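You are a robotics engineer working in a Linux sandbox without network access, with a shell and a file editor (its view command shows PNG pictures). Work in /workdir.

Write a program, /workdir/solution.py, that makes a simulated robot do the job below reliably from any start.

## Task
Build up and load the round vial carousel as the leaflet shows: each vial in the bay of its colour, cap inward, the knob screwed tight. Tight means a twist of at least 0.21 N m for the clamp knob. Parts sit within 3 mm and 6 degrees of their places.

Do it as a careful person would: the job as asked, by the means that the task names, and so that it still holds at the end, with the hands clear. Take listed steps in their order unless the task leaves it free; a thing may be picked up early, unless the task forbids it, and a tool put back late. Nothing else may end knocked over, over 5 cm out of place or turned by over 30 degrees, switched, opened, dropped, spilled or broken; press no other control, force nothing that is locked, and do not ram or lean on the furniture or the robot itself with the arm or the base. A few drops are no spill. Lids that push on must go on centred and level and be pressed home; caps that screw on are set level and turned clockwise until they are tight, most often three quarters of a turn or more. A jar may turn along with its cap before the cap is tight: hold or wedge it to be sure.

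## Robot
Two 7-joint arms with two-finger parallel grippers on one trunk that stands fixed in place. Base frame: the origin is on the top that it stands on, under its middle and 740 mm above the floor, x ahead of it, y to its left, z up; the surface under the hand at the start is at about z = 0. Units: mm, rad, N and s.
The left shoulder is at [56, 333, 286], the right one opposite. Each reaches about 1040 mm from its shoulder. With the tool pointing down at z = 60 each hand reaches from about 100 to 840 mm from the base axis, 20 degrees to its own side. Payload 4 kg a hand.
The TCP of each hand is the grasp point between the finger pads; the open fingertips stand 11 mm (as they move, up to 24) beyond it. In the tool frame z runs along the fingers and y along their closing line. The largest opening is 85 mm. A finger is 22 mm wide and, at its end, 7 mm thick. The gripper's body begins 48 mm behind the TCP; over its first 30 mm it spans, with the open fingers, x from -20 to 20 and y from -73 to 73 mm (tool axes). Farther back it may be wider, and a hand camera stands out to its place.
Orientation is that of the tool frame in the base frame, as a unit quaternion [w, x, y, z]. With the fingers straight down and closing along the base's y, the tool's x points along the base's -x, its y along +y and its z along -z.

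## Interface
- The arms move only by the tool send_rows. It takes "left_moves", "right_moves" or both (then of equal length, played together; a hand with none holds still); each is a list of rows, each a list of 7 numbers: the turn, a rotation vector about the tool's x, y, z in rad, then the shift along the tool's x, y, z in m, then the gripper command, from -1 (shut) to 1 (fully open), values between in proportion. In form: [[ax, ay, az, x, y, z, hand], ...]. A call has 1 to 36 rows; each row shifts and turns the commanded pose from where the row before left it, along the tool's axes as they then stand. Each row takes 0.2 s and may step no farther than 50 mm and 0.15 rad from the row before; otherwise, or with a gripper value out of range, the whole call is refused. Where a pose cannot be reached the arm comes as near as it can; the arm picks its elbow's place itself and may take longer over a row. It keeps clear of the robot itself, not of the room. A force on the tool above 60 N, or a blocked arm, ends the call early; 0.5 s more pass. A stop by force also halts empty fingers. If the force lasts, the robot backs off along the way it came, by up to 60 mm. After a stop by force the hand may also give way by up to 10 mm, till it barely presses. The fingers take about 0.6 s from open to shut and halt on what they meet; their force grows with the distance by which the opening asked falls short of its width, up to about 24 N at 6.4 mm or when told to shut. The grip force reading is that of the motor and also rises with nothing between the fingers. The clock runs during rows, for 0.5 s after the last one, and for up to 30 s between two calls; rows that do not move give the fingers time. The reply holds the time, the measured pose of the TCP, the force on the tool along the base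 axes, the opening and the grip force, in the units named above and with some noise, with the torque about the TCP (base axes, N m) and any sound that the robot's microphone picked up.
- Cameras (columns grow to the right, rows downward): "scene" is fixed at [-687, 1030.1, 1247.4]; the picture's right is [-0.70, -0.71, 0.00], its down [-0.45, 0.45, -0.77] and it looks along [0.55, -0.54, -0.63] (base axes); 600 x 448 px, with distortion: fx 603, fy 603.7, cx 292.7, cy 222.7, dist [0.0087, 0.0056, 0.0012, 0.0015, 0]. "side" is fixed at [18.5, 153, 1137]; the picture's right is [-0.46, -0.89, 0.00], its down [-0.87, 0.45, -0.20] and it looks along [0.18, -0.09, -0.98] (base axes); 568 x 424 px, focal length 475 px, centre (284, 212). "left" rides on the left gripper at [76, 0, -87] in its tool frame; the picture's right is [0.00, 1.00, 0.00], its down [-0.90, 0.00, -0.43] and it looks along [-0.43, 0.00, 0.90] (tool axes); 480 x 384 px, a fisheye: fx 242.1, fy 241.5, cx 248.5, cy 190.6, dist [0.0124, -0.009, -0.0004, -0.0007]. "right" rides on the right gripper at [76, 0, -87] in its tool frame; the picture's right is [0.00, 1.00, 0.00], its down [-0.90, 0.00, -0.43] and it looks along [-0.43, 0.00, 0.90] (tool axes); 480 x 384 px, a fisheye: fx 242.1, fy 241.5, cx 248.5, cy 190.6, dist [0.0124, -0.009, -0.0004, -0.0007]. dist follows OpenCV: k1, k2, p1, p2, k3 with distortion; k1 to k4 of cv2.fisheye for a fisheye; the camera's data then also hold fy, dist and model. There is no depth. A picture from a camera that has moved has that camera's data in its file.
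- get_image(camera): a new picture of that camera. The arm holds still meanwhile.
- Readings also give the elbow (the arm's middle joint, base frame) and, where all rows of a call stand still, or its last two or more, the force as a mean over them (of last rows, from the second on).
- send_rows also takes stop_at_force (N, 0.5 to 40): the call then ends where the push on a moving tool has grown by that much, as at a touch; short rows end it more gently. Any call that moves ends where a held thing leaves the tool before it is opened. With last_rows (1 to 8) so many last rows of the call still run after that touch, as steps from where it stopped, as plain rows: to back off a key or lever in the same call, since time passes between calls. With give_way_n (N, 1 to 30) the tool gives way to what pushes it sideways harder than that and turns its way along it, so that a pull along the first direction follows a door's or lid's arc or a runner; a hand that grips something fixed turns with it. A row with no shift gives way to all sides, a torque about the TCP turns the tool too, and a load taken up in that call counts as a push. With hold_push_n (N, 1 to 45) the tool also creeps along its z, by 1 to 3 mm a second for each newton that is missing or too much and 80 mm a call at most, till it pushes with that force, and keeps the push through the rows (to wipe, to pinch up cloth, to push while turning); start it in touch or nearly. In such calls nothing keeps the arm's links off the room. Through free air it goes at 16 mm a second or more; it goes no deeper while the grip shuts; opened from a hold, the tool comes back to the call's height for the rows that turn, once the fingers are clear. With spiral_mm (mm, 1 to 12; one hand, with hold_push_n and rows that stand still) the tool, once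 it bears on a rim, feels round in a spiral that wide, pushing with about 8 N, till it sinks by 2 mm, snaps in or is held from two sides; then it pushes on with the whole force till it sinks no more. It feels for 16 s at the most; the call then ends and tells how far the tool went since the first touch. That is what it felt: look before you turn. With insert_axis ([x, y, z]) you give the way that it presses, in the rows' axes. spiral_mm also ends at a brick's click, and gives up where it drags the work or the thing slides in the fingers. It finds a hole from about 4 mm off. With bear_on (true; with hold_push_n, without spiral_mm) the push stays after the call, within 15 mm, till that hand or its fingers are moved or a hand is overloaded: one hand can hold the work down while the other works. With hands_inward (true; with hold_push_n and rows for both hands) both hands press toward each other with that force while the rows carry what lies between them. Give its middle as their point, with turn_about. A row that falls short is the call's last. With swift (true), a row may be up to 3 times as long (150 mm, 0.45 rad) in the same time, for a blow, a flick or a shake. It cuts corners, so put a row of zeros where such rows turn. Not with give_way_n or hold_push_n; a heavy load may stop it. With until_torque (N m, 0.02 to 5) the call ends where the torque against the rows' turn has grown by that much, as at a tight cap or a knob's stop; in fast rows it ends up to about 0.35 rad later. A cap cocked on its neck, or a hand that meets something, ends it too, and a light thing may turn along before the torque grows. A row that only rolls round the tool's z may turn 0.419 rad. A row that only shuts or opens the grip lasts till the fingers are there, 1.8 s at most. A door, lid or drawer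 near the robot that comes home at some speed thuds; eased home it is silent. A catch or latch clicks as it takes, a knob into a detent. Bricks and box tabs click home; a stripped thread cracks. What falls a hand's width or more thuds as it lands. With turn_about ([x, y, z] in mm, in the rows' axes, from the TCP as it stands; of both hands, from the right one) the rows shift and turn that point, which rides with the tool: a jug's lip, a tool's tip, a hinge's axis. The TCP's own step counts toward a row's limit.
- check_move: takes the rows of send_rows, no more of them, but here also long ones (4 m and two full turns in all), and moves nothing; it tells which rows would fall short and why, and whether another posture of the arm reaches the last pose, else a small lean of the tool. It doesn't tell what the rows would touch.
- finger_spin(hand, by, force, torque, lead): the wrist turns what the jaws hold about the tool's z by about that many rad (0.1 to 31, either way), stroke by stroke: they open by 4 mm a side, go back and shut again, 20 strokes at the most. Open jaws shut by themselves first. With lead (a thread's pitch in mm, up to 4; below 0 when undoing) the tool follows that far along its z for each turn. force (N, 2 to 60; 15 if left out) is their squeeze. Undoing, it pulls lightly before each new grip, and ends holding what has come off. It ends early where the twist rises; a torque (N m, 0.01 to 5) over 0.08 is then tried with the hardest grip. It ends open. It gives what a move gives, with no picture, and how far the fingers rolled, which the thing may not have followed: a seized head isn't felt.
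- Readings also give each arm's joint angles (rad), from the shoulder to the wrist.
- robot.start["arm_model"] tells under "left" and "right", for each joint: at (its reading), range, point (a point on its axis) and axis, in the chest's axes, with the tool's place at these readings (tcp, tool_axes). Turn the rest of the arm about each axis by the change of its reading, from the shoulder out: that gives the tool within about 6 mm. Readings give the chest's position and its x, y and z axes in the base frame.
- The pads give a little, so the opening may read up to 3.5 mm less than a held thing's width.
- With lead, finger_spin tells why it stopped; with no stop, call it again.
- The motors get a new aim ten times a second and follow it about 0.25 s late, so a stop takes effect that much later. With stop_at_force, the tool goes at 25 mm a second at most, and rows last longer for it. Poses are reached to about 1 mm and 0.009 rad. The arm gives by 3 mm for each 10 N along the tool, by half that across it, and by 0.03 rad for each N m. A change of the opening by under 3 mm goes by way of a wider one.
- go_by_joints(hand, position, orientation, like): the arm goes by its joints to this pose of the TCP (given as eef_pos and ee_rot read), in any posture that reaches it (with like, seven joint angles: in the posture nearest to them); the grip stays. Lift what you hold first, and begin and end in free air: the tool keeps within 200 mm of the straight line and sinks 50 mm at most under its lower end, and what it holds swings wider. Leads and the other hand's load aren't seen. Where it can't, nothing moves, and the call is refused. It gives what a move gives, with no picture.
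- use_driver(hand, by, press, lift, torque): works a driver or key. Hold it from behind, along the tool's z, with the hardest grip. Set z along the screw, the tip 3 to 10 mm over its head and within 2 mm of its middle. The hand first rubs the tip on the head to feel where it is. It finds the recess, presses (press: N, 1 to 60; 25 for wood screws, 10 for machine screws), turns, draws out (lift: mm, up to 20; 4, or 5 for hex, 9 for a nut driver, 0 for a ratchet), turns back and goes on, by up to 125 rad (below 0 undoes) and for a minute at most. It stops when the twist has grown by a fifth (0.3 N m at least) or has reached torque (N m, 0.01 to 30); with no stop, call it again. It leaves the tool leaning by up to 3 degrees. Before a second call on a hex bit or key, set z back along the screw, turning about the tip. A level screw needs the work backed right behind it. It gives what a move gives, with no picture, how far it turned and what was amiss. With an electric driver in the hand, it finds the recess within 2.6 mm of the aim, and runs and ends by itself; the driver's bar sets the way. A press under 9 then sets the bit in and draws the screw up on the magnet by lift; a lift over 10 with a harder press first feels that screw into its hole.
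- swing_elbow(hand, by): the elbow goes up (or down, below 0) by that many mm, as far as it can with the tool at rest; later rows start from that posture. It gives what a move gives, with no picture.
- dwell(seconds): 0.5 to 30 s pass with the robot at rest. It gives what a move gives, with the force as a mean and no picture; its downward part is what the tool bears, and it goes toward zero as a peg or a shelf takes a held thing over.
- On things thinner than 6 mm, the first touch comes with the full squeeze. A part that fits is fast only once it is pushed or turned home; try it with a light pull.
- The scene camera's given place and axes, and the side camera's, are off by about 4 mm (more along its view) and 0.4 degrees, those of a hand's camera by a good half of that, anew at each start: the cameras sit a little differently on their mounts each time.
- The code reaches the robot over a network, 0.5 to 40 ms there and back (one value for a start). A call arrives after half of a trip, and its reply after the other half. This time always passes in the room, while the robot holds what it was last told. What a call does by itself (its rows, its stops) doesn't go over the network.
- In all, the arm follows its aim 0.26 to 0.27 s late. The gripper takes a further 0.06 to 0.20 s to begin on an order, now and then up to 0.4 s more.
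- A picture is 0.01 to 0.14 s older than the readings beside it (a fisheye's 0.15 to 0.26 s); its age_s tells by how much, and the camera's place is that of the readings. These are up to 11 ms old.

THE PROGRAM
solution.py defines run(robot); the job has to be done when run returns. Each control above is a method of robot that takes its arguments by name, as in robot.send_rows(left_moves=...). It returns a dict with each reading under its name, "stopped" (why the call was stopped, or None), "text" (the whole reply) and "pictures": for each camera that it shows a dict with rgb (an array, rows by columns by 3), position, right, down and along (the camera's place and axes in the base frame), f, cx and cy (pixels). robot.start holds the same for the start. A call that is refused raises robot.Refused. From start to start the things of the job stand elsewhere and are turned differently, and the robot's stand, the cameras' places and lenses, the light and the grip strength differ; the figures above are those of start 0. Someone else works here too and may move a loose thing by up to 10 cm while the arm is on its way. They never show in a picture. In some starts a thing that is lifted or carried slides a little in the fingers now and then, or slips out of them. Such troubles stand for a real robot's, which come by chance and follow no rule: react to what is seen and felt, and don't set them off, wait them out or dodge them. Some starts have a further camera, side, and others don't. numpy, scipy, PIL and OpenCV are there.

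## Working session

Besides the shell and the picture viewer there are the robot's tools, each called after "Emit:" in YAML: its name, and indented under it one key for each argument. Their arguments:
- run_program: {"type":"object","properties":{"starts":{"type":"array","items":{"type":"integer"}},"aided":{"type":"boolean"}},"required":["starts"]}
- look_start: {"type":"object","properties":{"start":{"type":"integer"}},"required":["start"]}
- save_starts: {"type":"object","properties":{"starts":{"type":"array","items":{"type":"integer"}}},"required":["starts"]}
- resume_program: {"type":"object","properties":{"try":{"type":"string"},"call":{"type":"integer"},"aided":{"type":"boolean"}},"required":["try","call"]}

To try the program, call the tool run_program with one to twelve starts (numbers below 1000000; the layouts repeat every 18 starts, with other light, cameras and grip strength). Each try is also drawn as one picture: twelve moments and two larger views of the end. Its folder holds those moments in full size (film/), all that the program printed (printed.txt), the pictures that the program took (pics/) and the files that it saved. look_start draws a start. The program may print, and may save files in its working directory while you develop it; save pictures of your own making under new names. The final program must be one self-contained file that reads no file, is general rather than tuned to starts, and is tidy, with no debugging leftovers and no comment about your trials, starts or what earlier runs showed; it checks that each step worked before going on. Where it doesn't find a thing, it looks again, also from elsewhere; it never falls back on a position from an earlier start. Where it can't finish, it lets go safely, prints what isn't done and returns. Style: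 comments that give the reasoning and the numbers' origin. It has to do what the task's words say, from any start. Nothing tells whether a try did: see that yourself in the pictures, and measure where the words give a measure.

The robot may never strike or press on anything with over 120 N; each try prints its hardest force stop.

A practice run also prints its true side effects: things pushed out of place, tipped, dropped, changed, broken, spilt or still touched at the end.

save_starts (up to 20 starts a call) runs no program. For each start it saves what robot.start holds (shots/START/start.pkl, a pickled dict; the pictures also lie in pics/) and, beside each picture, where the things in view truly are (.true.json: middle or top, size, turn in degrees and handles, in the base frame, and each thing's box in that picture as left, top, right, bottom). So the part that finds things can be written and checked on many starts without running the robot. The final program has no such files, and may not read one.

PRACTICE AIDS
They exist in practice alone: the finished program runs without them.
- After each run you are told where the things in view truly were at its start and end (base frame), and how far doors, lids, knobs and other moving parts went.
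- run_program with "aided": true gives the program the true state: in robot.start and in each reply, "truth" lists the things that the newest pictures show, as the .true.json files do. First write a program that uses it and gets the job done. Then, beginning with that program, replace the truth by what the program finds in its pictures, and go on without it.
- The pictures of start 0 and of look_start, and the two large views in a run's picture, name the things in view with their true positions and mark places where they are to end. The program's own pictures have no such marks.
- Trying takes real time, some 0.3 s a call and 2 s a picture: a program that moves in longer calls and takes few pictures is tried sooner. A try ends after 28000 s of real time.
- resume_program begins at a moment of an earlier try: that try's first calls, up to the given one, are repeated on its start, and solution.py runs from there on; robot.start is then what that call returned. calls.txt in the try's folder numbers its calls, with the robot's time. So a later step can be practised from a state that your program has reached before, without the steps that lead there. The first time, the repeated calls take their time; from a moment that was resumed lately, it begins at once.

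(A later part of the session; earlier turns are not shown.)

```bash
cd /workdir && cat prog/g_cell*
```

```text
# ---------------------------------------------------------------------------------------------
# The two arms over the table: looking round and getting about
# ---------------------------------------------------------------------------------------------

# What each hand looks at first: (ahead of the disc, to the hand's own side of it), from how far,
# and which way the camera faces. The three views of the disc from three sides calibrate it.
SURVEY = [((0, 0), 240, 0), ((170, 200), 330, 0), ((60, 270), 330, PI / 2), ((0, 0), 240, PI / 2),
          ((-200, 100), 330, PI), ((-200, 330), 330, PI), ((0, 0), 240, PI)]
ALL_ROUND = np.arange(12) * PI / 6
SEATED = (1.5, 1.5, 1.5, 0.03, 0.03, 0.03)  # how far a part in its seat may seem to be off


class Cell:
    """The robot and what it knows of the table."""

    def __init__(self, robot):
        readings = dict(robot.start)
        self.start_pictures = readings["pictures"]
        self.arms = [Arm(robot, side, readings) for side in ("right", "left")]
        self.disc, self.corner, self.border = None, None, None
        self.steps = leaflet_steps()
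        self.fixed, self.things, self.views = list(MAST), [], []
        self.cradle = []  # the vials' places in it
        self.misses = []  # where fallen parts seemed to be, but could not be taken

    def other(self, arm):
        return self.arms[1 - self.arms.index(arm)]

    def loose(self, kind):
        return [thing for thing in self.things if thing.kind is kind and not thing.seat]

    def open_seats(self):
        return [seat for step in self.steps for seat in step if all(thing.seat is not seat for thing in self.things)]

    def due(self):
        """The open seats of the first step that isn't done."""
        seats = self.open_seats()
        return next(([seat for seat in seats if seat in step] for step in self.steps if set(step) & set(seats)), [])

    def missing(self):
        return [kind for kind in PARTS if sum(thing.kind is kind for thing in self.things) < kind.count]

    def is_new(self, part):
        return all(length(part.middle - thing.middle) > 6 for thing in self.things if thing.kind is part.kind)

    def solids(self, but=None):
        """Everything but the arms, what they hold, and one more thing."""
        absent = [but] + [arm.load for arm in self.arms]
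        return (self.fixed + ([] if self.disc is None else moved(self.disc, [DISC_SOLID, POST_SOLID]))
                + [solid for pose in self.cradle for solid in moved(pose, [CRADLE_SOLID])]
                + [solid for thing in self.things if thing not in absent for solid in thing.solids()])

    def set_disc(self, pose):
        self.disc = pose
        for thing in self.things:
            if thing.seat:
                thing.pose = pose @ thing.seat.pose

    def go(self, arm, joints, solids=()):
        other = self.other(arm)
        way = joints is not None and arm.route(joints, self.solids() + other.solids(other.joints) + list(solids))
        if not way:
            raise Trouble(f"the {arm.side} arm has no free way")
        for stop in way:
            arm.swing(stop)

    def park(self, arm):
        if not arm.is_parked:
            self.go(arm, arm.parked)

    def look_at(self, arm, point, distance, yaws, lean=0.0):
        """A view of a point from about straight above, or None if this arm can't get one."""
        other = self.other(arm)
        solids, postures = self.solids() + other.solids(other.parked), []
        for pitch, yaw in product((0, 0.3, -0.3, 0.6), yaws):
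            hand = pointing(yaw, lean + pitch)
            eye = point - distance * hand[:3, :3] @ (-0.2, 0, 0.98)  # this keeps the fingers out of sight
            joints = posture(arm.side, shift(*eye) @ hand @ shift(*-CAMERA_AT))
            if (joints is not None and arm.clearance(joints, solids, arm.width)[0] > 20
                    and not hidden(MAST + column_of(arm.side), point[None], eye, 10)[0]):
                postures.append((8 * abs(pitch) + length(joints - arm.joints), joints))
        for _, joints in sorted(postures, key=first_of)[:3]:
            with attempt():
                self.park(other)
                self.go(arm, joints)
                return arm.look()
        return None

    def plan_round(self, middle, reach, step=2.0):
        """A plan of the table within reach of a point."""
        high = np.minimum(middle[:2] + reach, self.corner)
        return Plan((max(middle[0] - reach, 0), high[0]), (middle[1] - reach, high[1]), step)

    def orient(self, pictures):
        """Find the furniture and the disc in pictures from afar."""
        views = [View(picture) for picture in pictures.values()]
        self.disc = guess_disc(views)
        for view in views:  # without the disc, the middle of the arms' reach will do
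            view.table = table_shade([view], shift(350) if self.disc is None else self.disc)
        self.corner, solids = furniture(views)
        self.fixed, self.views = MAST + solids, []

    def cover(self, low, high):
        """What may stand where the table hasn't been searched: things 85 mm high to the right of
        y = `low`, and a leaflet along its back to the right of y = `high`."""
        slope = shift(self.corner[0] - 230) @ turn("y", 0.6)
        return [box((-3000, 3000), (-3000, low), (0, 85)), box((0, 200), (-3000, high), (0, 325), frame=slope)]

    def survey(self, aside):
        """Look over the whole work place with both hands, turned by `aside`; calibrate their
        cameras, and find the leaflet, which they have to keep clear of."""
        known = self.fixed
        self.fixed = known + self.cover(3000, 3000)
        if self.disc is None:
            raise Trouble("the disc is nowhere to be seen")
        for arm in self.arms:
            side = MIRROR[arm.side]
            views = [self.look_at(arm, self.disc[:3, 3] + (x, side * y, 0), distance,
                                  side * yaw + aside + np.array([0, -0.4, 0.4])) for (x, y), distance, yaw in SURVEY]
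            views = [view for view in views if view]
            arm.mount, self.disc = calibrate(views, self.disc)
            arm.table = table_shade(views, self.disc)
            for view in views:
                view.table = arm.table
            self.views += views
        # Another kit's place begins past a tape, 385 mm to the disc's right. The arms keep off it,
        # but for the strip into which a part may be moved, and its leaflet begins 95 mm past the tape.
        self.border = self.disc[1, 3] - 385
        known = known + self.cover(self.border - 175, self.border - 95)
        leaflets = find(LEAFLET, self.views, self.plan_round(self.disc[:3, 3], 480, 4.0),
                        known + moved(self.disc, [DISC_SOLID, POST_SOLID]))
        if not leaflets:
            raise Trouble("the leaflet was not found")
        self.fixed, self.things = known, [Thing(LEAFLET, leaflets[0])]

    def get_bearings(self):
        """Make out the work place. If that fails, begin again with the arms out of the fixed
        cameras' way, and with the hands looking from other sides."""
        pictures = self.start_pictures
        for aside in (0, 0.3, -0.3):
            with attempt():
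                self.orient(pictures)
                self.survey(aside)
                return
            for arm in self.arms:
                self.park(arm)
            pictures = {name: self.arms[0].call("get_image", camera=name)["pictures"][name] for name in pictures}
        raise Trouble("the work place could not be made out")

    def add(self, kind, views, plan):
        things = [Thing(kind, pose) for pose in find(kind, views, plan, self.solids())]
        self.things += things
        return things

    def add_rack(self, views, plan):
        """The rack, and the fins that stand in its slots, each whichever way round it is."""
        for rack in self.add(RACK, views, plan):
            for slot in RACK_SLOTS:
                fits = [locate(FIN, rack.pose @ slot @ way, views, 3, 0, rack.solids()) for way in RACK.likes]
                pose, rating = max(fits, key=lambda fit: fit[1])
                if rating > SURE and FIN in self.missing() and self.is_new(Thing(FIN, pose)):
                    self.things.append(Thing(FIN, pose))

    def take_stock(self):
        """Find everything in the survey's views, the large and the distinct things first."""
        coarse, fine = (self.plan_round(self.disc[:3, 3], 480, step) for step in (4.0, 2.0))
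        self.add_rack(self.views, coarse)
        self.cradle = [vial.pose for kind in VIALS.values() for vial in self.add(kind, self.views, fine)]
        for kind in (SPIDER, COLLAR, STOP, KNOB):
            self.add(kind, self.views, fine)
        self.look_again([])

    def views_of(self, point, distance=240):
        """Slanting views of a place from up to four sides, by whichever arm can get them."""
        views = []
        for arm in sorted(self.arms, key=lambda arm: length(shoulder_of(arm.side) - point) + 100 * arm.is_parked):
            for yaw in np.arange(4) * PI / 2:
                view = self.look_at(arm, point, distance, yaw + np.array([0, 0.4, -0.4]), lean=0.2)
                views += [view] if view else []
            if len(views) > 2:
                break
        return views

    def masks(self, views, but=None):
        """For each view, where it shows no edge of what is known. The rack's many lines are first
        fitted to these very views, since they are masked only to within a pixel or two."""
        things = [thing for thing in self.things if thing is not but]
        solids = [solid for thing in things for solid in thing.solids()]
        known = [placed(self.disc, np.r_[DISC_EDGES, DISC_LINES])]
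        for thing in things:
            rows, pose = thing.kind.edges, thing.pose
            if thing.kind is RACK:
                rows, pose = np.r_[rows, RACK_LINES], refine(rows, pose, views, solids, reach=4.0)[0]
            known.append(placed(pose, rows))
        return [freshness(view, np.vstack(known), solids) for view in views]

    def plausibility(self, part, solids):
        """How much a match counts for where it is. Past the border, what was there at the outset is
        the other kit's. A part rests on something but is not sunk in it, unless that is the post;
        and it was upright when it was last seen."""
        under = carry(part.pose, part.kind.core) * (1, 1, 0)
        sunk = part.lowest < -4 or distance_to(solids, part.middle) < -1 and length(under - self.disc[:3, 3]).min() > 30
        if sunk or not self.is_new(part) or part.middle[1] < self.border and bare(self.views, under).mean() < 0.5:
            return 0.0
        afloat = distance_to(solids, carry(part.pose, part.kind.edges[:, :3])).min() > 2.5
        return (0.8 if afloat else 1.0) * (1.05 if part.pose[2, 2] > 0.95 else 1.0)

    def spot(self, kind, views, place, likely):
        """The rating and the pose of the best match for a part near a place, however it lies.
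        The `likely` poses are always tried, and so are slots and seats, which count for more."""
        plan, masks, solids = self.plan_round(place, 130, 1.5), self.masks(views), self.solids()

        def fit(guess, weight=1.0):
            rating, pose = fit_fallen(kind, guess, views, masks, solids)
            return weight * rating * self.plausibility(Thing(kind, pose), solids), pose

        homes = [self.disc @ seat.pose for seat in self.open_seats() if seat.kind is kind]
        homes += [rack.pose @ slot @ way for rack in self.loose(RACK) for slot in RACK_SLOTS
                  for way in RACK.likes if kind is FIN]
        guesses = likely + propose_fallen(kind, evidence(kind, views, masks, plan, solids), plan, 18)
        fits = [fit(pose, 1.2) for pose in homes if apart(pose, shift(*place)) < 160]
        fits += [fit(pose) for pose in guesses if apart(pose, shift(*place)) < 200]
        # A long part's outline changes little when it is shifted along its length or turned over.
        for changes in ([shift(x) for x in (-15, -10, -5, 5, 10, 15)], kind.flips * (kind.ways == 1)):
            best = max(fits, key=first_of)[1]
            fits += [fit(best @ change) for change in changes]
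        return max(fits, key=first_of)

    def look_round(self, place, likely):
        """Look for the missing parts at one place, and a second time right at any that seems to be
        there. Gives what it found, as (rating, part)."""
        views, matches = self.views_of(place), []
        if len(views) < 2:
            return []
        if length(place - self.disc[:3, 3]) < 220:
            self.see_disc(views)
        if FIN in self.missing() and not self.loose(RACK):
            self.add_rack(views, self.plan_round(place, 260, 4.0))
        for kind in self.missing():
            rating, pose = self.spot(kind, views, place, likely.get(kind, []))
            if rating > 0.85 * LIKELY:
                middle = Thing(kind, pose).middle
                close = self.views_of(middle, 200) or views
                rating, pose = self.spot(kind, close, middle, [pose])
                if sum(length(miss - Thing(kind, pose).middle) < 12 for miss in self.misses) > 1:
                    rating = min(rating, LIKELY + 0.01)  # it may be a look-alike; try everywhere else first
                matches.append((rating, Thing(kind, right_way_up(kind, pose, close), fallen=True)))
        return matches

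    def accept(self, matches, least):
        """Take the best matches for the missing parts. A part may also have fallen right into a
        seat that is due; only the knob is then not done."""
        for rating, part in sorted(matches, key=first_of, reverse=True):
            if rating > least and part.kind in self.missing() and self.is_new(part):
                self.things.append(part)
                for seat in self.due():
                    if seat.kind is part.kind is not KNOB and part.sits_at(self.disc @ seat.pose):
                        part.seat, part.fallen, part.pose = seat, False, self.disc @ seat.pose

    def forget(self, part, with_holder):
        """Forget a part, and perhaps its holder with all that is in it. Gives where that holder was."""
        self.things.remove(part)
        self.misses += [part.middle] * part.fallen
        if not with_holder or part.fallen or part.kind is not FIN:
            return []
        racks = self.loose(RACK)
        self.things = [t for t in self.things if t.kind not in (FIN, RACK) or t.seat or t.fallen]
        return [rack.middle for rack in racks]

    def in_its_seat(self, part, views):
        """Whether the views show a part in its seat rather than turned round, or with either end or
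        both left on its slot's rim. An empty seat shows up to 0.18 of the outline, a full one about
        0.6. A fin may lean by 4 degrees in its slot."""
        kind, masks, solids = part.kind, self.masks(views, part), self.solids(part)
        half, rise = kind.solids[0][1][0], DISC_TOP - POCKET_FLOOR
        wrong = [kind.flips[2]] if kind.ways == 1 else []
        if kind in (FIN, STOP):
            wrong += [shift(z=rise)] + [shift(z=rise / 2) @ turn("y", way * rise / 2 / half) for way in (1, -1)]

        def share(pose):
            leaning = pose @ turn("x", np.array([0, 0.07, -0.07] if kind is FIN else [0]))
            fits = [refine(kind.edges, guess, views, solids, SEATED)[0] for guess in leaning]
            return max(outline_share(kind, fit, views, masks, solids) for fit in fits)

        return share(part.pose) > max([0.22] + [share(part.pose @ change) for change in wrong])

    def inspect(self, seats):
        """Look at the disc from all sides, and make sure that the parts sit in these seats. A part in
        doubt is looked for anew; if it is nowhere else, it is where it was felt to go."""
        views = self.views_of(self.disc[:3, 3])
        if not self.see_disc(views):
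            views = self.find_disc()
        doubtful = [part for part in self.things if part.seat in seats and not self.in_its_seat(part, views)]
        for part in doubtful:
            print(f"The {part.seat.name} is not clearly in its seat.")
            self.things.remove(part)
            self.look_again([part.middle], least=FOUND)
            if part.kind in self.missing():
                self.things.append(part)

    def look_again(self, places, likely=None, least=LIKELY):
        """Look for the missing parts, first at the given places and then all over the work place.
        `likely` gives, for a kind, the poses that its part may have. A match that is not sure, but
        rates over `least`, is taken only when there is no better one anywhere.
        Tells whether anything was found."""
        everywhere = [self.disc[:3, 3] + (x, y, 0) for x in (0, -190, 170) for y in (100, -100, 290, -290)]
        everywhere.sort(key=lambda place: length(place - places[0]) if places else 0)
        matches, known = [], len(self.things)
        for place in places + everywhere:
            if self.missing():
                matches += self.look_round(place * (1, 1, 0), likely or {})
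                self.accept(matches, FOUND)
        self.accept(matches, least)
        return len(self.things) > known

    def see_disc(self, views, span=5.0):
        """The disc is loose, and any push may shift or turn it; so it is measured again and again."""
        solids = [solid for thing in self.things if thing.seat for solid in thing.solids()]
        solids += [solid for arm in self.arms if arm.load
                   for solid in moved(arm.tool @ arm.held, arm.load.kind.solids)]
        yaws = np.linspace(-span, span, 11) / 100
        pose, _ = search(DISC_EDGES, self.disc, views, span, span / 5, yaws, solids)
        # The arm's own height is off by up to 1 mm, which must not pass for a shift of the disc.
        pose, share, count = refine(DISC_EDGES, pose, views, solids, slack=(3, 3, 0.7, 0, 0, 0.1))
        if share > 0.5 and count > 40:
            self.set_disc(flat(*pose[:2, 3], yaw_of(pose)))
        return share > 0.5 and count > 40

    def find_disc(self):
        """Find the disc wherever it has been moved to. Gives the views that show it."""
        views = self.views_of(self.disc[:3, 3], 330)
        guess = guess_disc(views) if views else None
        if guess is not None:
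            self.disc = guess
        if guess is None or not (self.see_disc(views, 12.0) and self.see_disc(views)):
            raise Trouble("the disc was not found again")
        return views
```

```bash
cd /workdir && cat prog/h_plan*
```

```text
# ---------------------------------------------------------------------------------------------
# Choosing the arms and the grips
# ---------------------------------------------------------------------------------------------

HOVER = 70.0    # from this far back along its fingers, a hand has the part in the middle of its picture
CARRY = 66.0    # a carried part's foot passes 11 mm over the seated fins and end stops
RELEASE = 0.6   # of the gap: a vial is let go with the fingers 1.6 mm from the fins


@dataclass
class Leg:
    """One hand's turn with a part. It takes it where it lies, or else from the other hand, which
    holds it out at the pose `place`."""
    arm: Arm
    grip: Grip
    place: np.ndarray = None


@dataclass
class Move:
    """How one part gets to its seat, in which it ends turned by `like`, which leaves it looking
    the same. A move without a seat sets it down at a `spot`, to be taken anew."""
    cost: float
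    part: Thing
    legs: list
    seat: Seat = None
    like: np.ndarray = field(default_factory=shift)
    spot: np.ndarray = None


def lift_of(part):
    """How far a part is lifted before it is carried; one that lies on others has to clear those."""
    return max(CARRY - part.lowest, 35.0)


def room_between(grips):
    """For each pair of grips on one part, the distance between two open hands in them."""
    balls = np.array([hand_balls(grip.opening) for grip in grips])
    places = carry(np.array([grip.pose for grip in grips]), balls[..., :3])
    radii = balls[0, :, 3]
    return np.array([(cdist(places.reshape(-1, 3), one).reshape(len(grips), len(radii), -1)
                      - radii - radii[:, None]).min((1, 2)) for one in places])


class Planner:
    def __init__(self, cell):
        self.cell = cell
        self.spoilt = []  # the arms and their tools' poses in moves that went wrong
        self.shaky = []   # the widths of the shallow grips among them

    def failed(self, move, pose):
        """Note a move that went wrong, whose part had lain at the pose."""
        first, last = move.legs[0], move.legs[-1]
        end = self.cell.disc @ move.seat.pose @ inverse(move.like) if move.seat else move.spot
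        self.spoilt += [(first.arm, pose @ first.grip.pose), (last.arm, end @ last.grip.pose)]
        self.spoilt += [(leg.arm, leg.place @ leg.grip.pose) for leg in move.legs[1:]]
        self.shaky += [first.grip.width] * first.grip.shallow

    def penalty(self, arm, tool):
        """A tool pose that has failed once is avoided, and one that has failed twice is given up."""
        count = sum(one is arm and gap_between(tool, pose) < 10 for one, pose in self.spoilt)
        return 1.5 * count if count < 2 else np.inf

    def efforts(self, part, pose, grips, lift, spread=1.0):
        """How awkward it is to hold the part at a pose, for each arm and grip; infinite where the
        arm can't, or would touch something on the way in or out. The fingers open by the share
        `spread` of their gap."""
        cell, table = self.cell, np.full((2, len(grips)), np.inf)
        beside = MAST + [s for thing in cell.things for s in thing.solids()
                         if not thing.seat and thing is not part and thing.kind is not RACK]
        for a, arm in enumerate(cell.arms):
            other = cell.other(arm).solids(cell.other(arm).parked)
            solids = cell.solids(part)
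            for g, grip in enumerate(grips):
                tool, opening = pose @ grip.pose, grip.width + spread * grip.gap
                lean = math.acos(np.clip(-tool[2, 2], -1, 1))
                if lean > 1.0:
                    continue
                ends = [posture(arm.side, end) for end in (tool @ shift(z=-HOVER), tool, shift(z=lift) @ tool)]
                if any(end is None for end in ends) or np.abs(np.diff(ends, axis=0)).max() > 0.7:
                    continue
                way = np.r_[np.linspace(ends[0], ends[1], 4), np.linspace(ends[1], ends[2], 3)[1:]]
                # The fingertips reach farther as they shut; their last millimetre is felt.
                if arm.clearance(ends[1], solids, grip.width)[0] < -1:
                    continue
                elbow_room = arm.clearance(way, other, opening).min() - 5
                if min(arm.clearance(way, solids, opening).min(), elbow_room) > 0.5:
                    room = min(arm.clearance(way, beside, opening).min(), elbow_room / 3)
                    limits = np.maximum(np.abs(ends) - JOINT_RANGE + 0.15, 0).max()
                    doubt = self.penalty(arm, tool) + 2 * self.shaky.count(grip.width) * grip.shallow
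                    table[a, g] = grip.cost + lean + max(0, 15 - room) / 8 + 4 * limits + doubt
        return table

    def taking(self, part, grips):
        return self.efforts(part, part.pose, grips, lift_of(part))

    def putting(self, part, seat):
        grips = part.kind.plain_grips
        table = self.efforts(part, self.cell.disc @ seat.pose, grips, seat.above - seat.pose[2, 3], RELEASE)
        if part.kind is KNOB:
            table[:, KNOB.ways:] = np.inf  # it is screwed on about the hand's own axis
        return table

    def direct(self, part, seat, taking, putting):
        """The easiest plain grip that serves at both ends. A part that looks the same from several
        sides may go into its seat any of these ways round."""
        grips = part.kind.plain_grips
        sides = len(grips) // len(PITCHES)
        same = np.kron(np.eye(len(PITCHES)), np.ones((sides, sides)) if part.kind.ways > 1 else np.eye(sides))
        total = taking[:, :, None] + putting[:, None, :] + np.where(same, 0, np.inf)
        for a, arm in enumerate(self.cell.arms):
            total[a] += 0.3 * arm.is_parked  # changing arms takes time
        a, taken, put = np.unravel_index(total.argmin(), total.shape)
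        like = grips[taken].pose @ inverse(grips[put].pose)
        return Move(total.min(), part, [Leg(self.cell.arms[a], grips[taken])], seat, like)

    def spots(self, part, attitude=np.eye(4)):
        """Poses in which a part can be set down, tipped as in `attitude`. They are on the bare table,
        first where both arms are at ease, 400 mm from their bases. A vial would roll there, so it
        goes back into the cradle."""
        cell, kind = self.cell, part.kind
        others = [solid for thing in cell.things if thing is not part for solid in thing.solids()]
        if kind.axle == "x":
            return [pose @ like for pose in cell.cradle for like in kind.likes
                    if distance_to(others, pose[:3, 3]) > 20]
        places = cell.plan_round(cell.disc[:3, 3], 340, 25.0).at(0).reshape(-1, 3)
        reach = length(kind.edges[:, :2]).max() + 15
        free = bare(cell.views, places[:, None] + [(*p, 0) for r in (reach / 3, reach) for p in circle(r, 12)])
        room = distance_to(others + moved(cell.disc, [DISC_SOLID]) + MAST, places) - reach
        ease = sum(np.abs(length(places[:, :2] - shoulder_of(side)[:2]) - 400) for side in MIRROR)
        pose = attitude @ shift(*-kind.middle)
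        pose = shift(z=-Thing(kind, pose).lowest) @ pose
        return [flat(*places[k, :2], yaw) @ pose for k in np.argsort(ease - 5 * np.minimum(room, 20))
                if free[k].all() and room[k] > 0 for yaw in ALL_ROUND[::3]][:120]

    def by_way_of_table(self, part, seat, putting):
        """A move to a spot from which the part can be taken straight to its seat, or None."""
        kind, moves = part.kind, []
        grips = [grip for grip in kind.plain_grips + kind.odd_grips if grip.pose[2, 2] < -0.6]
        taking = self.taking(part, grips)
        best = [g for g in np.argsort(taking.min(0))[:10] if taking[:, g].min() < np.inf]
        for pose in self.spots(part) if best and kind is not FIN else []:  # a fin would topple
            total = taking[:, best] + self.efforts(part, pose, [grips[g] for g in best], CARRY)
            if total.min() < np.inf:
                a, k = np.unravel_index(total.argmin(), total.shape)
                onward = self.direct(part, seat, self.efforts(part, pose, kind.plain_grips, CARRY), putting)
                move = Move(total.min() + onward.cost, part, [Leg(self.cell.arms[a], grips[best[k]])], spot=pose)
                moves += [move] if move.cost < np.inf else []
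            if len(moves) > 11:
                break
        return min(moves, key=lambda move: move.cost, default=None)

    def meeting(self, part, giver, first, second):
        """A pose at which one arm can hold the part out and the other can take it, or None.
        Each hand comes from its own side, and both lean by as much."""
        taker, solids = self.cell.other(giver), self.cell.solids(part)
        one, two = first.pose[:3, 2], second.pose[:3, 2]
        down = one + two + 0.01 * first.pose[:3, 0]  # hands that face each other get some direction too
        level = Rotation.align_vectors([(0, -MIRROR[giver.side], 0), (0, 0, -1)], [one - two, down / length(down)])[0]
        attitude = twist(np.r_[0, 0, 0, level.as_rotvec()]) @ shift(*-part.kind.middle)
        leans = (0, 0.5, -0.5) if length(down) > 0.5 else np.arange(6) * PI / 3
        choices = []
        for x, y, z, yaw, lean in product((300, 400), (0, 120, -120), (140, 200), (0, 0.5, -0.5), leans):
            place = flat(x, y, yaw, z) @ turn("y", lean) @ attitude
            ways = [[posture(arm.side, place @ grip.pose @ shift(z=-back)) for back in (0, HOVER)]
                    for arm, grip in ((giver, first), (taker, second))]
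            if all(end is not None for way in ways for end in way) and np.abs(np.diff(ways, axis=1)).max() < 0.5:
                limits = min((JOINT_RANGE - np.abs(ways)).min(), 0.3)
                straight = max(0, 0.4 - np.abs(np.array(ways)[..., 5]).min())  # a straight wrist has to whirl
                choices.append((z / 100 + abs(y) / 400 + abs(yaw) / 2 - 4 * limits + 4 * straight
                                + 2 * self.penalty(taker, place @ second.pose), place, ways))
        for _, place, (giving, taking) in sorted(choices, key=first_of):
            if (giver.clearance(giving, solids, first.opening).min() > 20
                    and taker.clearance(taking, solids, second.opening).min() > 20
                    and taker.clearance(taking[1], giver.solids(giving[0]), second.opening)[0] > 12
                    and giver.clearance(giving[1], taker.solids(taking[0]), first.opening)[0] > 12):
                return place
        return None

    def relay(self, part, seat, putting):
        """A move on which the hands pass the part on till one has it in a grip that seats it, or
        None. It is the cheapest way through a net whose knots are an arm with a grip."""
        kind, arms = part.kind, self.cell.arms
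        ends = [(like, g) for like in kind.likes for g in np.flatnonzero(np.isfinite(putting).any(0))]
        grips = [replace(kind.plain_grips[g], pose=like @ kind.plain_grips[g].pose) for like, g in ends]
        grips += kind.odd_grips
        taking = self.taking(part, grips)
        kept = [g for g, grip in enumerate(grips) if grip.cost <= 0.5 or np.isfinite(taking[:, g]).any()]
        grips, count = [grips[g] for g in kept], len(kept)
        room = room_between(grips)
        passing = 2 + np.maximum(12 - room, 0) / 5 + [np.inf if grip.shallow else grip.cost for grip in grips]
        passing[room < 3] = np.inf
        net = np.full((2 + 2 * count, 2 + 2 * count), np.inf)
        net[0, 2:] = 0.1 + taking[:, kept].ravel()
        net[2:2 + count, 2 + count:] = net[2 + count:, 2:2 + count] = passing
        for a, (k, (_, g)) in product(range(2), enumerate(ends)):
            net[2 + a * count + k, 1] = 0.1 + putting[a, g]
        for _ in range(25):
            knots = cheapest_way(net)[:-1]
            if not knots:
                return None
            legs = [Leg(arms[(knot - 2) // count], grips[(knot - 2) % count]) for knot in knots]
            for k in range(1, len(legs)):
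                legs[k].place = self.meeting(part, legs[k - 1].arm, legs[k - 1].grip, legs[k].grip)
                if legs[k].place is None:
                    net[knots[k - 1], knots[k]] = np.inf
                    break
            else:
                return Move(0.0, part, legs, seat, ends[(knots[-1] - 2) % count][0])
        return None

    def next_move(self, seats, later):
        """The next move towards one of the seats. The parts are shared out over these and the
        `later` seats of their kind, so that no awkward part is left with a seat it can't reach.
        A fallen part goes first, since it may lie in the way."""
        kinds = [seat.kind for seat in seats]
        parts = [thing for thing in self.cell.things if thing.kind in kinds and not thing.seat]
        parts.sort(key=lambda part: not part.fallen)
        every = seats + [seat for seat in later if seat.kind in kinds]
        takings = [self.taking(part, part.kind.plain_grips) for part in parts]
        puttings, moves = {}, {}
        costs = np.full((len(parts), len(every)), 99.0)
        for (i, part), (j, seat) in product(enumerate(parts), enumerate(every)):
            if part.kind is seat.kind:
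                if j not in puttings:
                    puttings[j] = self.putting(part, seat)
                moves[i, j] = self.direct(part, seat, takings[i], puttings[j])
                costs[i, j] = min(moves[i, j].cost, 50)
        shares = list(zip(*linear_sum_assignment(costs + 0.1 * costs ** 2)))
        for i, j in sorted(moves, key=lambda pair: (not parts[pair[0]].fallen, pair not in shares, costs[pair])):
            if j < len(seats) and np.isfinite(puttings[j]).any():
                wanted = parts[i], seats[j], puttings[j]
                move = moves[i, j] if costs[i, j] < 50 else self.by_way_of_table(*wanted) or self.relay(*wanted)
                if move:
                    return move
        self.spoilt.clear()  # after a fresh look, the grips that were given up get another chance
        raise Gone("seems to lie where no hand can take it", parts[0], [parts[0].middle], [parts[0].pose])

    def free_spot(self, arm):
        """Where an arm can set its load down: upright, or else on the face that looks away from the hand."""
        part, down = arm.load, arm.held[2, :3]
        axis = (np.abs(down) + (0, 0, 0.2)).argmax()
        tip = Rotation.align_vectors([(0, 0, -1)], [np.eye(3)[axis] * np.sign(down[axis])])[0]
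        for pose in self.spots(part, twist(np.r_[0, 0, 0, tip.as_rotvec()])):
            if self.efforts(part, pose, [arm.grip], CARRY)[self.cell.arms.index(arm), 0] < np.inf:
                return pose
        raise Trouble(f"there is no room to set the {part.kind.name} down")
```

```bash
cd /workdir && cat prog/i_job*
```

```text
# ---------------------------------------------------------------------------------------------
# The job
# ---------------------------------------------------------------------------------------------

LIGHT, FIRM = 4.0, 7.0  # N: to feel with, and to push home; the loose disc moves at about 8 N sideways
# A part turns in the fingers at 0.11 to 0.3 N m, by their strength. Pushes on a corner, 26 to 36 mm
# from them, that stay under this and that go over it:
GENTLE, SQUARING = 2.5, 12.0
THREAD = 7.0  # mm that the knob goes down on its thread
TIGHT = 0.33  # N m: the 0.21 that is asked for, and half as much again for the reading's error


class Job:
    def __init__(self, robot):
        self.cell = Cell(robot)
        self.planner = Planner(self.cell)

    def sight(self, arm, part):
        """Measure the part from where the hand is."""
        cell, giver, view = self.cell, self.cell.other(arm), arm.look()
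        if giver.load:
            fingers = moved(giver.tool, hand_solids(giver.width))
            pose, rating = locate(part.kind, part.pose, [view], 7, 0, fingers, (3, 3, 2, 0.02, 0.02, 0.02), view.pose)
            return pose if rating > SURE else part.pose  # else the other arm's readings have to do
        racks = [solid for rack in cell.loose(RACK) for solid in rack.solids()]
        pose, rating = locate(part.kind, part.pose, [view], 6, 0.1 * (part.kind is not KNOB), racks)
        if rating < 0.75 * SURE:  # so close by, the hand's shadow and its mirror image lower the rating
            raise Gone("is no longer in its place", part, [part.middle], [part.pose], moved=True)
        return pose

    def close_on(self, arm, part, grip):
        """Look at the part from two distances, and grip it."""
        if abs(arm.opening - grip.opening) > 0.1:
            arm.set_opening(grip.opening)
        self.cell.go(arm, posture(arm.side, part.pose @ grip.pose @ shift(z=-HOVER)))
        outline = carry(inverse(grip.pose), part.kind.edges[:, :3])
        depth = fingertip(grip.opening) - outline[np.abs(outline[:, 0]) < 25, 2].min()  # of the fingers past it
        tool = self.sight(arm, part) @ grip.pose
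        if not arm.reaches(tool @ shift(z=-depth - 10), tool):
            raise Trouble(f"the {arm.side} arm can't reach the {part.kind.name} that way")
        try:
            blocked = arm.slide(tool @ shift(z=-depth - 10), pace=12)
            tool = self.sight(arm, part) @ grip.pose
            if blocked or self.reach_in(arm, grip, tool, depth) or not self.pinch(arm, grip):
                arm.set_opening(grip.opening)
                raise Gone("was not caught by the fingers", part, [part.middle], [part.pose])
        except Trouble:
            arm.slide(arm.tool @ shift(z=-HOVER), pace=12)
            raise
        # The pads centre the part and square it up; only its place along them remains as it was seen.
        off = (inverse(tool) @ arm.tool)[:3, 3]
        arm.load, arm.held = part, shift(-off[0], 0, -off[2]) @ inverse(grip.pose)

    @staticmethod
    def reach_in(arm, grip, tool, depth):
        """Put the open fingers round a part. Tells whether something was in their way.

        For a shallow grip they feel for what the part lies on. They then back off by 1.2 mm less
        than they will grow in shutting, and so close along it with a push of about 4 N.
        """
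        if not grip.shallow:
            return arm.slide(tool @ shift(z=-depth - 4), tool, pace=4, stop_at_force=6)
        growth = fingertip(grip.width) - fingertip(grip.opening)
        if not arm.slide(tool @ shift(z=-depth - 4), tool @ shift(z=-2), pace=3, stop_at_force=4):
            arm.slide(tool @ shift(z=growth + 2.5), pace=0.8, stop_at_force=3)
        short = growth - (inverse(tool) @ arm.tool)[2, 3]
        arm.slide(tool @ shift(z=1.2 - short))
        return short > 4

    @staticmethod
    def pinch(arm, grip):
        """Tell whether the fingers have caught the part. They shut fully only once they have it,
        so that a finger that misses doesn't let the other one push it away."""
        arm.grip = grip
        arm.set_opening(grip.width - 7)
        if arm.holding and arm.opening:
            arm.set_opening(0)
        return arm.holding

    def lift(self, arm):
        rest = lift_of(arm.load) - 12
        if arm.slide(shift(z=12) @ arm.aim, pace=4) or arm.slide(shift(z=rest) @ arm.aim, pace=12):
            raise Trouble(f"the {arm.load.kind.name} could not be lifted")
        self.check_load(arm)

    def hand_over(self, leg):
        cell, giver = self.cell, self.cell.other(leg.arm)
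        part = giver.load
        cell.go(giver, posture(giver.side, leg.place @ inverse(giver.held)))
        self.check_load(giver)
        self.close_on(leg.arm, part, leg.grip)
        self.let_go(giver, 1.0)
        cell.park(giver)

    @staticmethod
    def check_load(arm):
        if not arm.holding:
            raise Trouble(f"the {arm.load.kind.name} has slipped")

    def touch_down(self, arm, pose, depth):
        """Lower the held part through a pose till it touches something, `depth` below it at most."""
        tool = pose @ inverse(arm.held)
        arm.slide(shift(z=arm.aim[2, 3] - tool[2, 3]) @ tool, pace=3)
        if not arm.slide(shift(z=9) @ tool, pace=5, stop_at_force=5):  # it may have slid down in the fingers
            arm.slide(shift(z=-depth) @ tool, pace=1.5, stop_at_force=3.5)
        arm.press(LIGHT)
        self.check_load(arm)

    @staticmethod
    def scrape(arm, way, distance, drop, force):
        """Draw the part over the face that it rests on. Tells whether it sank by `drop` or met a wall.
        The arm's joints stick for the first 1 to 3 mm, so it is the measured way that counts."""
        start = arm.tool[:3, 3]
        for _ in range(math.ceil((distance + 4) / 0.8)):
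            before = arm.tool[2, 3]
            arm.press(force, shift(*0.8 * way) @ arm.aim)
            if arm.tool[2, 3] < before - 1:  # the call may have ended in mid-drop
                arm.press(force)
            gone = arm.tool[:3, 3] - start
            if gone[2] < -drop or np.dot(arm.reading("ft_force"), way) < -5:
                return True
            if gone @ way > distance:
                break
        return False

    def slot_in(self, arm, goal, rim):
        """Put a fin or an end stop into its slot, which is 10 mm deep, corner first.

        The slots leave 0.3 mm a side, less than the arm's scatter. So the part is set down 3.5 mm
        beside the slot and 2.7 mm short of its end, and tipped till its rear end is 4.5 mm up.
        Drawn across, the front corner drops in; drawn along, the rear one follows.
        A miss tells which way the part has slid in the fingers, and the next try allows for that.
        """
        half = arm.load.kind.solids[0][1][0]
        along = goal[:3, 0]
        across = goal[:3, 1] * np.sign((self.cell.disc[:3, 3] - goal[:3, 3]) @ goal[:3, 1])

        def sunk():
            return rim - (arm.tool @ arm.held)[2, 3]

        def tipped(rise):
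            corner = arm.held @ shift(half)
            return arm.aim @ corner @ turn("y", rise / (2 * half)) @ inverse(corner)

        self.touch_down(arm, shift(*-3.5 * across - 2.7 * along + (0, 0, rim - goal[2, 3])) @ goal, 8)
        if sunk() < -18:  # an end is on top of a fin, 24 mm up; the torque tells which
            arm.held = arm.held @ shift(4 * np.sign(np.cross(arm.reading("wrist_torque"), along)[2]))
            return False
        if sunk() < 4:
            # Had it turned in the fingers, it now stands flat; and it shows how far it has slid down.
            arm.press(SQUARING)
            arm.press(GENTLE)
            arm.held = inverse(arm.tool) @ shift(z=sunk()) @ arm.tool @ arm.held
            arm.slide(shift(z=0.5) @ tipped(4.5), pace=1)
            arm.press(GENTLE)
            if sunk() < 0 and not self.scrape(arm, across, 6, 1.8, GENTLE):  # the corner is past the slot's end
                arm.held = arm.held @ shift(4)
                return False
            if sunk() < 6:  # with an end on the rim, its middle can't sink by more than 5 mm
                self.scrape(arm, along, 14 if arm.load.kind is FIN else 7, 6 - sunk(), GENTLE)
            arm.press(GENTLE, tipped(-4.5))
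        arm.press(FIRM)
        arm.press(FIRM)
        return sunk() > 8

    def lay_in(self, arm, goal):
        """Lay a vial into its pocket, which is 2 mm longer. Its cap is set on the pocket's inner
        rim, where there is room to err, and it is drawn outwards till the cap drops by 2.8 mm."""
        self.touch_down(arm, goal @ shift(2.5), 4)
        return (arm.tool @ arm.held)[2, 3] < goal[2, 3] + 10 and self.scrape(arm, -goal[:3, 0], 7, 1.8, LIGHT)

    def put_over(self, arm, goal, rim):
        """Put the collar or the spider over the post, or the knob on its stud."""
        def height():
            return (arm.tool @ arm.held)[2, 3] - goal[2, 3]

        self.touch_down(arm, shift(z=rim - goal[2, 3]) @ goal, rim - goal[2, 3] + 3)
        if height() > rim - goal[2, 3] + 9:
            return False
        if height() > 2:
            arm.press(FIRM, spiral_mm=3)
        for _ in range(5):  # where it rubs, it creeps down by about 7 mm a call
            before = height()
            arm.press(FIRM)
            if height() > before - 0.5:
                break
        return height() < 7  # it may have slid down in the fingers by that much

    def lower(self, arm, seat):
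        """Lower the held part into its seat. Tells whether it went all the way in."""
        goal = self.cell.disc @ seat.pose
        if seat.kind in (FIN, STOP):
            return self.slot_in(arm, goal, seat.rim)
        if seat.kind.axle == "x":
            return self.lay_in(arm, goal)
        return self.put_over(arm, shift(z=THREAD * (seat.kind is KNOB)) @ goal, seat.rim)

    @staticmethod
    def let_go(arm, spread=RELEASE):
        arm.load = None
        arm.set_opening(arm.grip.width + spread * arm.grip.gap)
        arm.slide(arm.tool @ shift(z=-25), pace=6)
        arm.slide(arm.aim @ shift(z=25 - HOVER), pace=15)

    def fit(self, arm, seat):
        """Bring the held part over its seat, measure the disc from there, and lower the part."""
        cell = self.cell
        for _ in range(5):
            over = shift(z=seat.above - seat.pose[2, 3]) @ cell.disc @ seat.pose @ inverse(arm.held)
            if gap_between(over, arm.tool) > 12:
                cell.go(arm, posture(arm.side, over))
            self.check_load(arm)
            if not cell.see_disc([arm.look()]):
                cell.find_disc()
                continue
            if self.lower(arm, seat):
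                return
            arm.slide(shift(z=over[2, 3] - arm.tool[2, 3]) @ arm.tool, pace=8)
        raise Trouble(f"the {seat.name} would not go in")

    def set_down(self, arm, pose):
        """Stand the held part on the table. It may have slid in the fingers, so the last 25 mm are felt."""
        part, tool = arm.load, pose @ inverse(arm.held)
        self.cell.park(self.cell.other(arm))
        self.cell.go(arm, posture(arm.side, shift(z=CARRY) @ tool))
        self.check_load(arm)
        arm.slide(shift(z=25) @ tool, pace=12)
        arm.slide(shift(z=-6) @ tool, pace=2, stop_at_force=3.5)
        self.let_go(arm, 1.0)
        part.pose, part.fallen = pose, False

    def carry_out(self, move):
        cell, part, first, arm = self.cell, move.part, move.legs[0], move.legs[-1].arm
        cell.park(cell.other(first.arm))
        # A knob that is on its stud already may have caught the thread, and must not be pulled.
        in_place = part.kind is KNOB and apart(part.pose, cell.disc) < 3 and part.pose[2, 2] > 0.98
        self.close_on(first.arm, part, first.grip)
        if not in_place:
            self.lift(first.arm)
        for leg in move.legs[1:]:
            self.hand_over(leg)
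        arm.held = arm.held @ move.like
        arm.grip = replace(arm.grip, pose=inverse(move.like) @ arm.grip.pose)
        if not move.seat:
            self.set_down(arm, move.spot)
            return
        if not in_place:
            self.fit(arm, move.seat)
        if part.kind is KNOB:
            self.screw_on(arm)
        else:
            self.let_go(arm)
        part.seat, part.fallen = move.seat, False
        cell.set_disc(cell.disc)

    def bracing(self, arm, sweep):
        """The pose in which the other arm's shut fingertips best press on the disc, between two
        bays and leaning away from the hand that turns the knob."""
        cell, holder = self.cell, self.cell.other(arm)
        solids, choices = cell.solids() + arm.solids(arm.joints) + sweep, []
        for bay, side, lean, yaw in product(BAYS.values(), (55, -55), (0.5, 0.7, -0.5, -0.7), ALL_ROUND):
            corner = 11 * abs(math.sin(lean))  # of the fingertips, which touches first
            place = carry(cell.disc @ bay, np.array([[112.0, side, DISC_TOP + corner]]))[0]
            tool = shift(*place) @ pointing(yaw, lean) @ shift(z=-fingertip(0))
            ends = [posture(holder.side, shift(z=z) @ tool) for z in (6, 45)]
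            if all(end is not None for end in ends) and holder.clearance(ends, solids, 0).min() > 2:
                room = holder.clearance(ends, MAST + arm.solids(arm.joints) + sweep, 0).min()
                limits = (JOINT_RANGE - np.abs(ends)).min()
                choices.append((min(room, 40) + 100 * min(limits, 0.3) - 20 * abs(lean), tool))
        return [tool for _, tool in sorted(choices, key=first_of, reverse=True)]

    def brace(self, arm):
        """Hold the loose disc down with the other hand, so that it can't turn along with the knob.
        15 N at 125 mm from the middle hold several times the knob's twist by friction."""
        cell, holder = self.cell, self.cell.other(arm)
        axis = shift(*arm.tool[:3, 3])
        sweep = [cylinder(85, (40, 90), axis), cylinder(115, (65, 210), axis)]  # of the turning hand
        holder.set_opening(0)
        for tool in self.bracing(arm, sweep)[:5]:
            with attempt():
                cell.go(holder, posture(holder.side, shift(z=45) @ tool), sweep)
                holder.slide(shift(z=-4) @ tool, pace=4, stop_at_force=4)
                if abs(holder.tool[2, 3] - tool[2, 3]) < 3:
                    holder.press(15, bear_on=True)
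                    return
                holder.slide(shift(z=45) @ tool, pace=8)
        print("The other hand found no place to hold the disc; its weight has to do.")

    def screw_on(self, arm):
        """Turn the knob till the twist says that it is tight, and take both hands away.
        The thread has a pitch of 1.25 mm and takes six turns, of which a call makes two or three."""
        cell, holder, knob = self.cell, self.cell.other(arm), arm.load
        self.brace(arm)
        try:
            for _ in range(6):
                stopped = arm.call("finger_spin", hand=arm.side, by=25, force=20, torque=TIGHT, lead=1.25)["stopped"]
                if stopped:
                    break
        finally:
            arm.aim, holder.aim = arm.tool, holder.tool
            holder.slide(shift(z=45) @ holder.tool, pace=8)
            self.let_go(arm)
        cell.park(holder)
        if "torque" not in (stopped or ""):
            raise Gone(f"has not come tight: {stopped}", knob, [knob.middle], [knob.pose])

    def empty_hands(self):
        """Set down what a hand still holds. If a hand has lost its part, tell where that may be."""
        for arm in self.cell.arms:
            if not arm.load:
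                continue
            part, last = arm.load, arm.load.middle
            arm.call("dwell", seconds=1.5)  # fingers that have just lost a part are still shutting
            if arm.width > 0.8:
                self.set_down(arm, self.planner.free_spot(arm))
                continue
            # A move ends where the part leaves the hand; failing that, it fell somewhere on the way.
            arm.load, now = None, arm.tool[:3, 3]
            places = np.linspace(now, last, 1 + int(length(last - now) / 190), endpoint=False)
            return Gone("slipped out of the fingers", part, list(places))
        return None

    def recover(self, trouble):
        """Empty the hands, and find again the part whose place is no longer known."""
        for _ in range(3):
            with attempt():
                trouble = self.empty_hands() or trouble
                break
        else:
            raise Trouble("a hand could not put its part down")
        if isinstance(trouble, Gone):
            holders = self.cell.forget(trouble.part, trouble.moved)
            self.cell.look_again(holders + trouble.places, {trouble.part.kind: trouble.likely})

    def advance(self, seats):
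        """Make the next move towards one of the seats, and get over whatever goes wrong in it."""
        move = pose = None
        try:
            move = self.planner.next_move(seats, [seat for seat in self.cell.open_seats() if seat not in seats])
            pose = move.part.pose
            self.carry_out(move)
        except Trouble as trouble:
            print(f"Trouble: {trouble}")
            if move:
                self.planner.failed(move, pose)
            self.recover(trouble)

    def assemble(self):
        """Do the leaflet's steps in their order, and inspect each before the next."""
        cell, in_vain = self.cell, 0
        while cell.due():
            seats, left = cell.due(), len(cell.open_seats())
            if in_vain > 11:
                raise Trouble(f"the {seats[0].name} could not be put in its place")
            if any(cell.loose(seat.kind) for seat in seats):
                self.advance(seats)
            elif not cell.look_again([]):
                raise Trouble(f"no {seats[0].kind.name} was found")
            if not set(seats) & set(cell.open_seats()):
                cell.inspect(next(step for step in cell.steps if seats[0] in step))
            in_vain = in_vain + 1 if len(cell.open_seats()) >= left else 0

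    def finish(self):
        """Leave the hands empty and clear, and tell what isn't done."""
        cell = self.cell
        with attempt():
            self.empty_hands()
        for arm in cell.arms if cell.things else []:
            with attempt():
                cell.park(arm)
        left = [seat.name for seat in cell.open_seats()]
        print(f"Not done: {', '.join(left)}." if left else "The carousel is loaded and its knob is tight.")


def run(robot):
    job = Job(robot)
    try:
        with attempt():
            job.cell.get_bearings()
            job.cell.take_stock()
            job.assemble()
    finally:
        job.finish()
```

```bash
cd /workdir && cat bench.py && cat ed.py && grep -v "^HIT" tmp/near.txt | head -40; cat t29.py; cat build.sh
```

```text
# benchmark of the search for fallen parts, over all recorded searches
from t28 import *
import re
from multiprocessing import Pool
TN={'fin':'bay fin','end stop':'end stop'}
def cases(run,s):
    n=0; out=[]; place=None; d=f'/workdir/runs/{run:03d}_start{s}'
    if not os.path.exists(d+'/states.pkl'): return []
    ST=pickle.load(open(d+'/states.pkl','rb')); S=pickle.load(open(d+'/shots.pkl','rb')); ep=0; first=True
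    for l in open(d+'/log.txt',errors='ignore'):
        if l.startswith('   #'): n=int(l.split()[0][1:])
        if l.startswith('STATE'): ep=n
        if l.startswith('> look_round'): place=[float(x) for x in re.search(r'\[([^\]]*)\]',l)[1].split()]; a=st=n; first=True
        if l.startswith('< spot'):
            kind=re.search(r'< spot +([a-z ]+) =',l)[1]
            if n>a: span=(a+1,n)
            out.append(dict(run=run,s=s,st=st,span=span,kind=kind,place=place,ep=ep,close=not first,was=l.strip()[7:-7])); a=n; first=False
            m=re.search(r'= \([\d.]+ \[([^\]]*)\]',l)
            if m: place=[float(x) for x in m[1].split()][:2]+[0]
    for c in out:
        last=max(o['span'][1] for o in out if o['ep']==c['ep']); a=min(o['span'][0] for o in out if o['ep']==c['ep'])
        name=TN.get(c['kind'],c['kind'].replace(' vial',' cap vial')); k=KINDS[c['kind']]
        known=[carry(p,k.middle[None])[0] for nm,p,_,_ in ST[max(x for x in ST if x<=c['st'])]['things'] if nm==c['kind']]
        T={}
        for x in S:
            if a<=x['n']<=last and x['truth']:
                for t in (x['truth']['things'] if isinstance(x['truth'],dict) else x['truth']):
                    if t['name']==name and all(length(np.array(t['centre'])-q)>6 for q in known): T[tuple(np.round(np.array(t['centre'])/4))]=t
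        c['truth']=[(t['centre'],t['yaw'],t.get('tilt')) for t in T.values()]
    return out
def everything():
    return [c for d in sorted(glob.glob('/workdir/runs/0[2-9]*_start*')) for c in cases(int(d.split('/')[-1][:3]),int(d.split('start')[1]))]
def one(x):
    c=state(x['run'],x['s'],x['st']); V=views(x['run'],x['s'],*x['span'])
    if length(np.array(x['place'])-c.disc[:3,3])<220: c.see_disc(V)
    kind=KINDS[x['kind']]; t=time.time()
    r,p=c.spot(kind,V,np.array(x['place'],float),[]); m=Thing(kind,p).middle
    near=[t for t in x['truth'] if np.abs(np.array(t[0][:2])-x['place'][:2]).max()<115]
    err=min([length(np.array(t[0])-m) for t in x['truth']],default=-1)
    tag='HIT ' if 0<=err<7 else 'MISS' if near else 'none' if x['truth'] else '?   '
    return tag,r,f"{x['run']}/{x['s']} #{x['span'][0]} {kind.name} {len(V)}v{'c'*x['close']} {r:.2f} {desc(kind,p)} err {err:.0f} cpu {time.time()-t:.0f} {near[0] if near and tag=='MISS' else ''} was {x['was'].split('= (')[1][:4]}"
if __name__=='__main__':
    C=everything(); mode=sys.argv[1]
    def isnear(x): return any(np.abs(np.array(t[0][:2])-x['place'][:2]).max()<115 for t in x['truth'])
    if mode=='list':
        seen=set()
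        for x in C:
            key=(x['run'],x['s'],x['ep'],x['kind'])
            if key not in seen: seen.add(key); G=[o for o in C if (o['run'],o['s'],o['ep'],o['kind'])==key]; print(key,len(G),sum(map(isnear,G)),x['truth'])
        sys.exit()
    C=[x for x in C if {'near':isnear(x),'far':x['truth'] and not isnear(x),'other':not x['truth']}[mode]][::int(os.environ.get('STEP',1))]
    for tag,r,line in Pool(2).imap(one,C):
        if mode!='far' or r>float(os.environ.get('MIN',0.35)): print(tag,line,flush=True)
    print(len(C),'cases')
def sub(f,a,b,n=1):
    f='/workdir/prog/'+f if '/' not in f else f
    s=open(f).read(); assert s.count(a)>=1,(f,a); open(f,'w').write(s.replace(a,b) if n==0 else s.replace(a,b,n))
def cut(f,a,b,new):
    """replace from the start of a up to (not including) b"""
    f='/workdir/prog/'+f if '/' not in f else f
    s=open(f).read(); i=s.index(a); j=s.index(b,i+1) if b else len(s); open(f,'w').write(s[:i]+new+s[j:])
MISS 20/5 #117 fin 4v 0.49 [458.6 310.5  31.4] yaw -119 tilt 151 err 9 cpu 15 ([451.0, 316.0, 31.0], -119.0, 0) was 0.65
MISS 20/5 #250 fin 4vc 0.44 [549.4  71.1  19.9] yaw -88 tilt 21 err 157 cpu 13 ([649.0, 191.0, 5.0], 8.0, 90) was 0.44
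MISS 26/1029 #477 fin 4v 0.55 [349.7 399.7  12.7] yaw -90 tilt 90 err 83 cpu 12 ([267.0, 406.0, 22.0], -90.0, 0) was 0.28
MISS 26/1029 #556 fin 4vc 0.35 [228.7 471.6  16.8] yaw 0 tilt 1 err 230 cpu 16 ([377.0, 296.0, 2.0], 176.0, 90) was 0.37
MISS 26/1051 #329 fin 4v 0.53 [385.1 463.3  12.6] yaw 90 tilt 90 err 85 cpu 11 ([267.0, 456.0, 22.0], -90.0, 0) was 0.29
105 cases

real	12m57.064s
user	24m32.083s
sys	0m43.699s
from t28 import *
from multiprocessing import Pool
def inspections(run,s):
    n=0; out=[]; a=None
    for l in open(f'/workdir/runs/{run:03d}_start{s}/log.txt',errors='ignore'):
        if l.startswith('   #'): n=int(l.split()[0][1:])
        if l.startswith('> inspect'): a=n
        if 'see_disc' in l and a is not None: out.append((run,s,a,n)); a=None
    return out
def one(args):
    run,s,a,b=args; c=state(run,s,a); V=views(run,s,a+1,b); c.see_disc(V); out=f'{s} #{a} {len(V)} views\n'
    for seat in sum(c.steps,[]):
        part=next((t for t in c.things if t.seat is seat),None); P=c.disc@seat.pose
        if not part and seat not in c.due(): continue
        M=c.masks(V,part); S=c.solids(part)
        p=refine(seat.kind.edges,P,V,S,(1.5,1.5,1.5,0.03,0.03,0.03))[0]; r=rating_of(seat.kind,p,V,M,S)
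        d=(Thing(seat.kind,p).middle-Thing(seat.kind,P).middle)@P[:3,:3]
        out+=f"{'' if part else '!'}{seat.kind.name[:2]} {r:.2f}"
        if part and seat.kind.ways==1:
            q=refine(seat.kind.edges,P@turn('z',PI),V,S,(1.5,1.5,1.5,0.03,0.03,0.03))[0]; out+=f'/{rating_of(seat.kind,q,V,M,S):.2f}'
        if part and length(d)>1.2: out+=str(d.round(1))
        out+=' '
    return out
if __name__=='__main__':
    run=int(sys.argv[1]); J=[j for s in sys.argv[2:] for j in inspections(run,int(s))]
    for r in Pool(2).imap(one,J): print(r,flush=True)
#!/bin/bash
# build.sh [dev file]: concatenate the modules into solution.py
cd /workdir; cat prog/[a-y]_*.py ${1:+$1} > solution.py; python3 -m py_compile solution.py && wc -l solution.py
```

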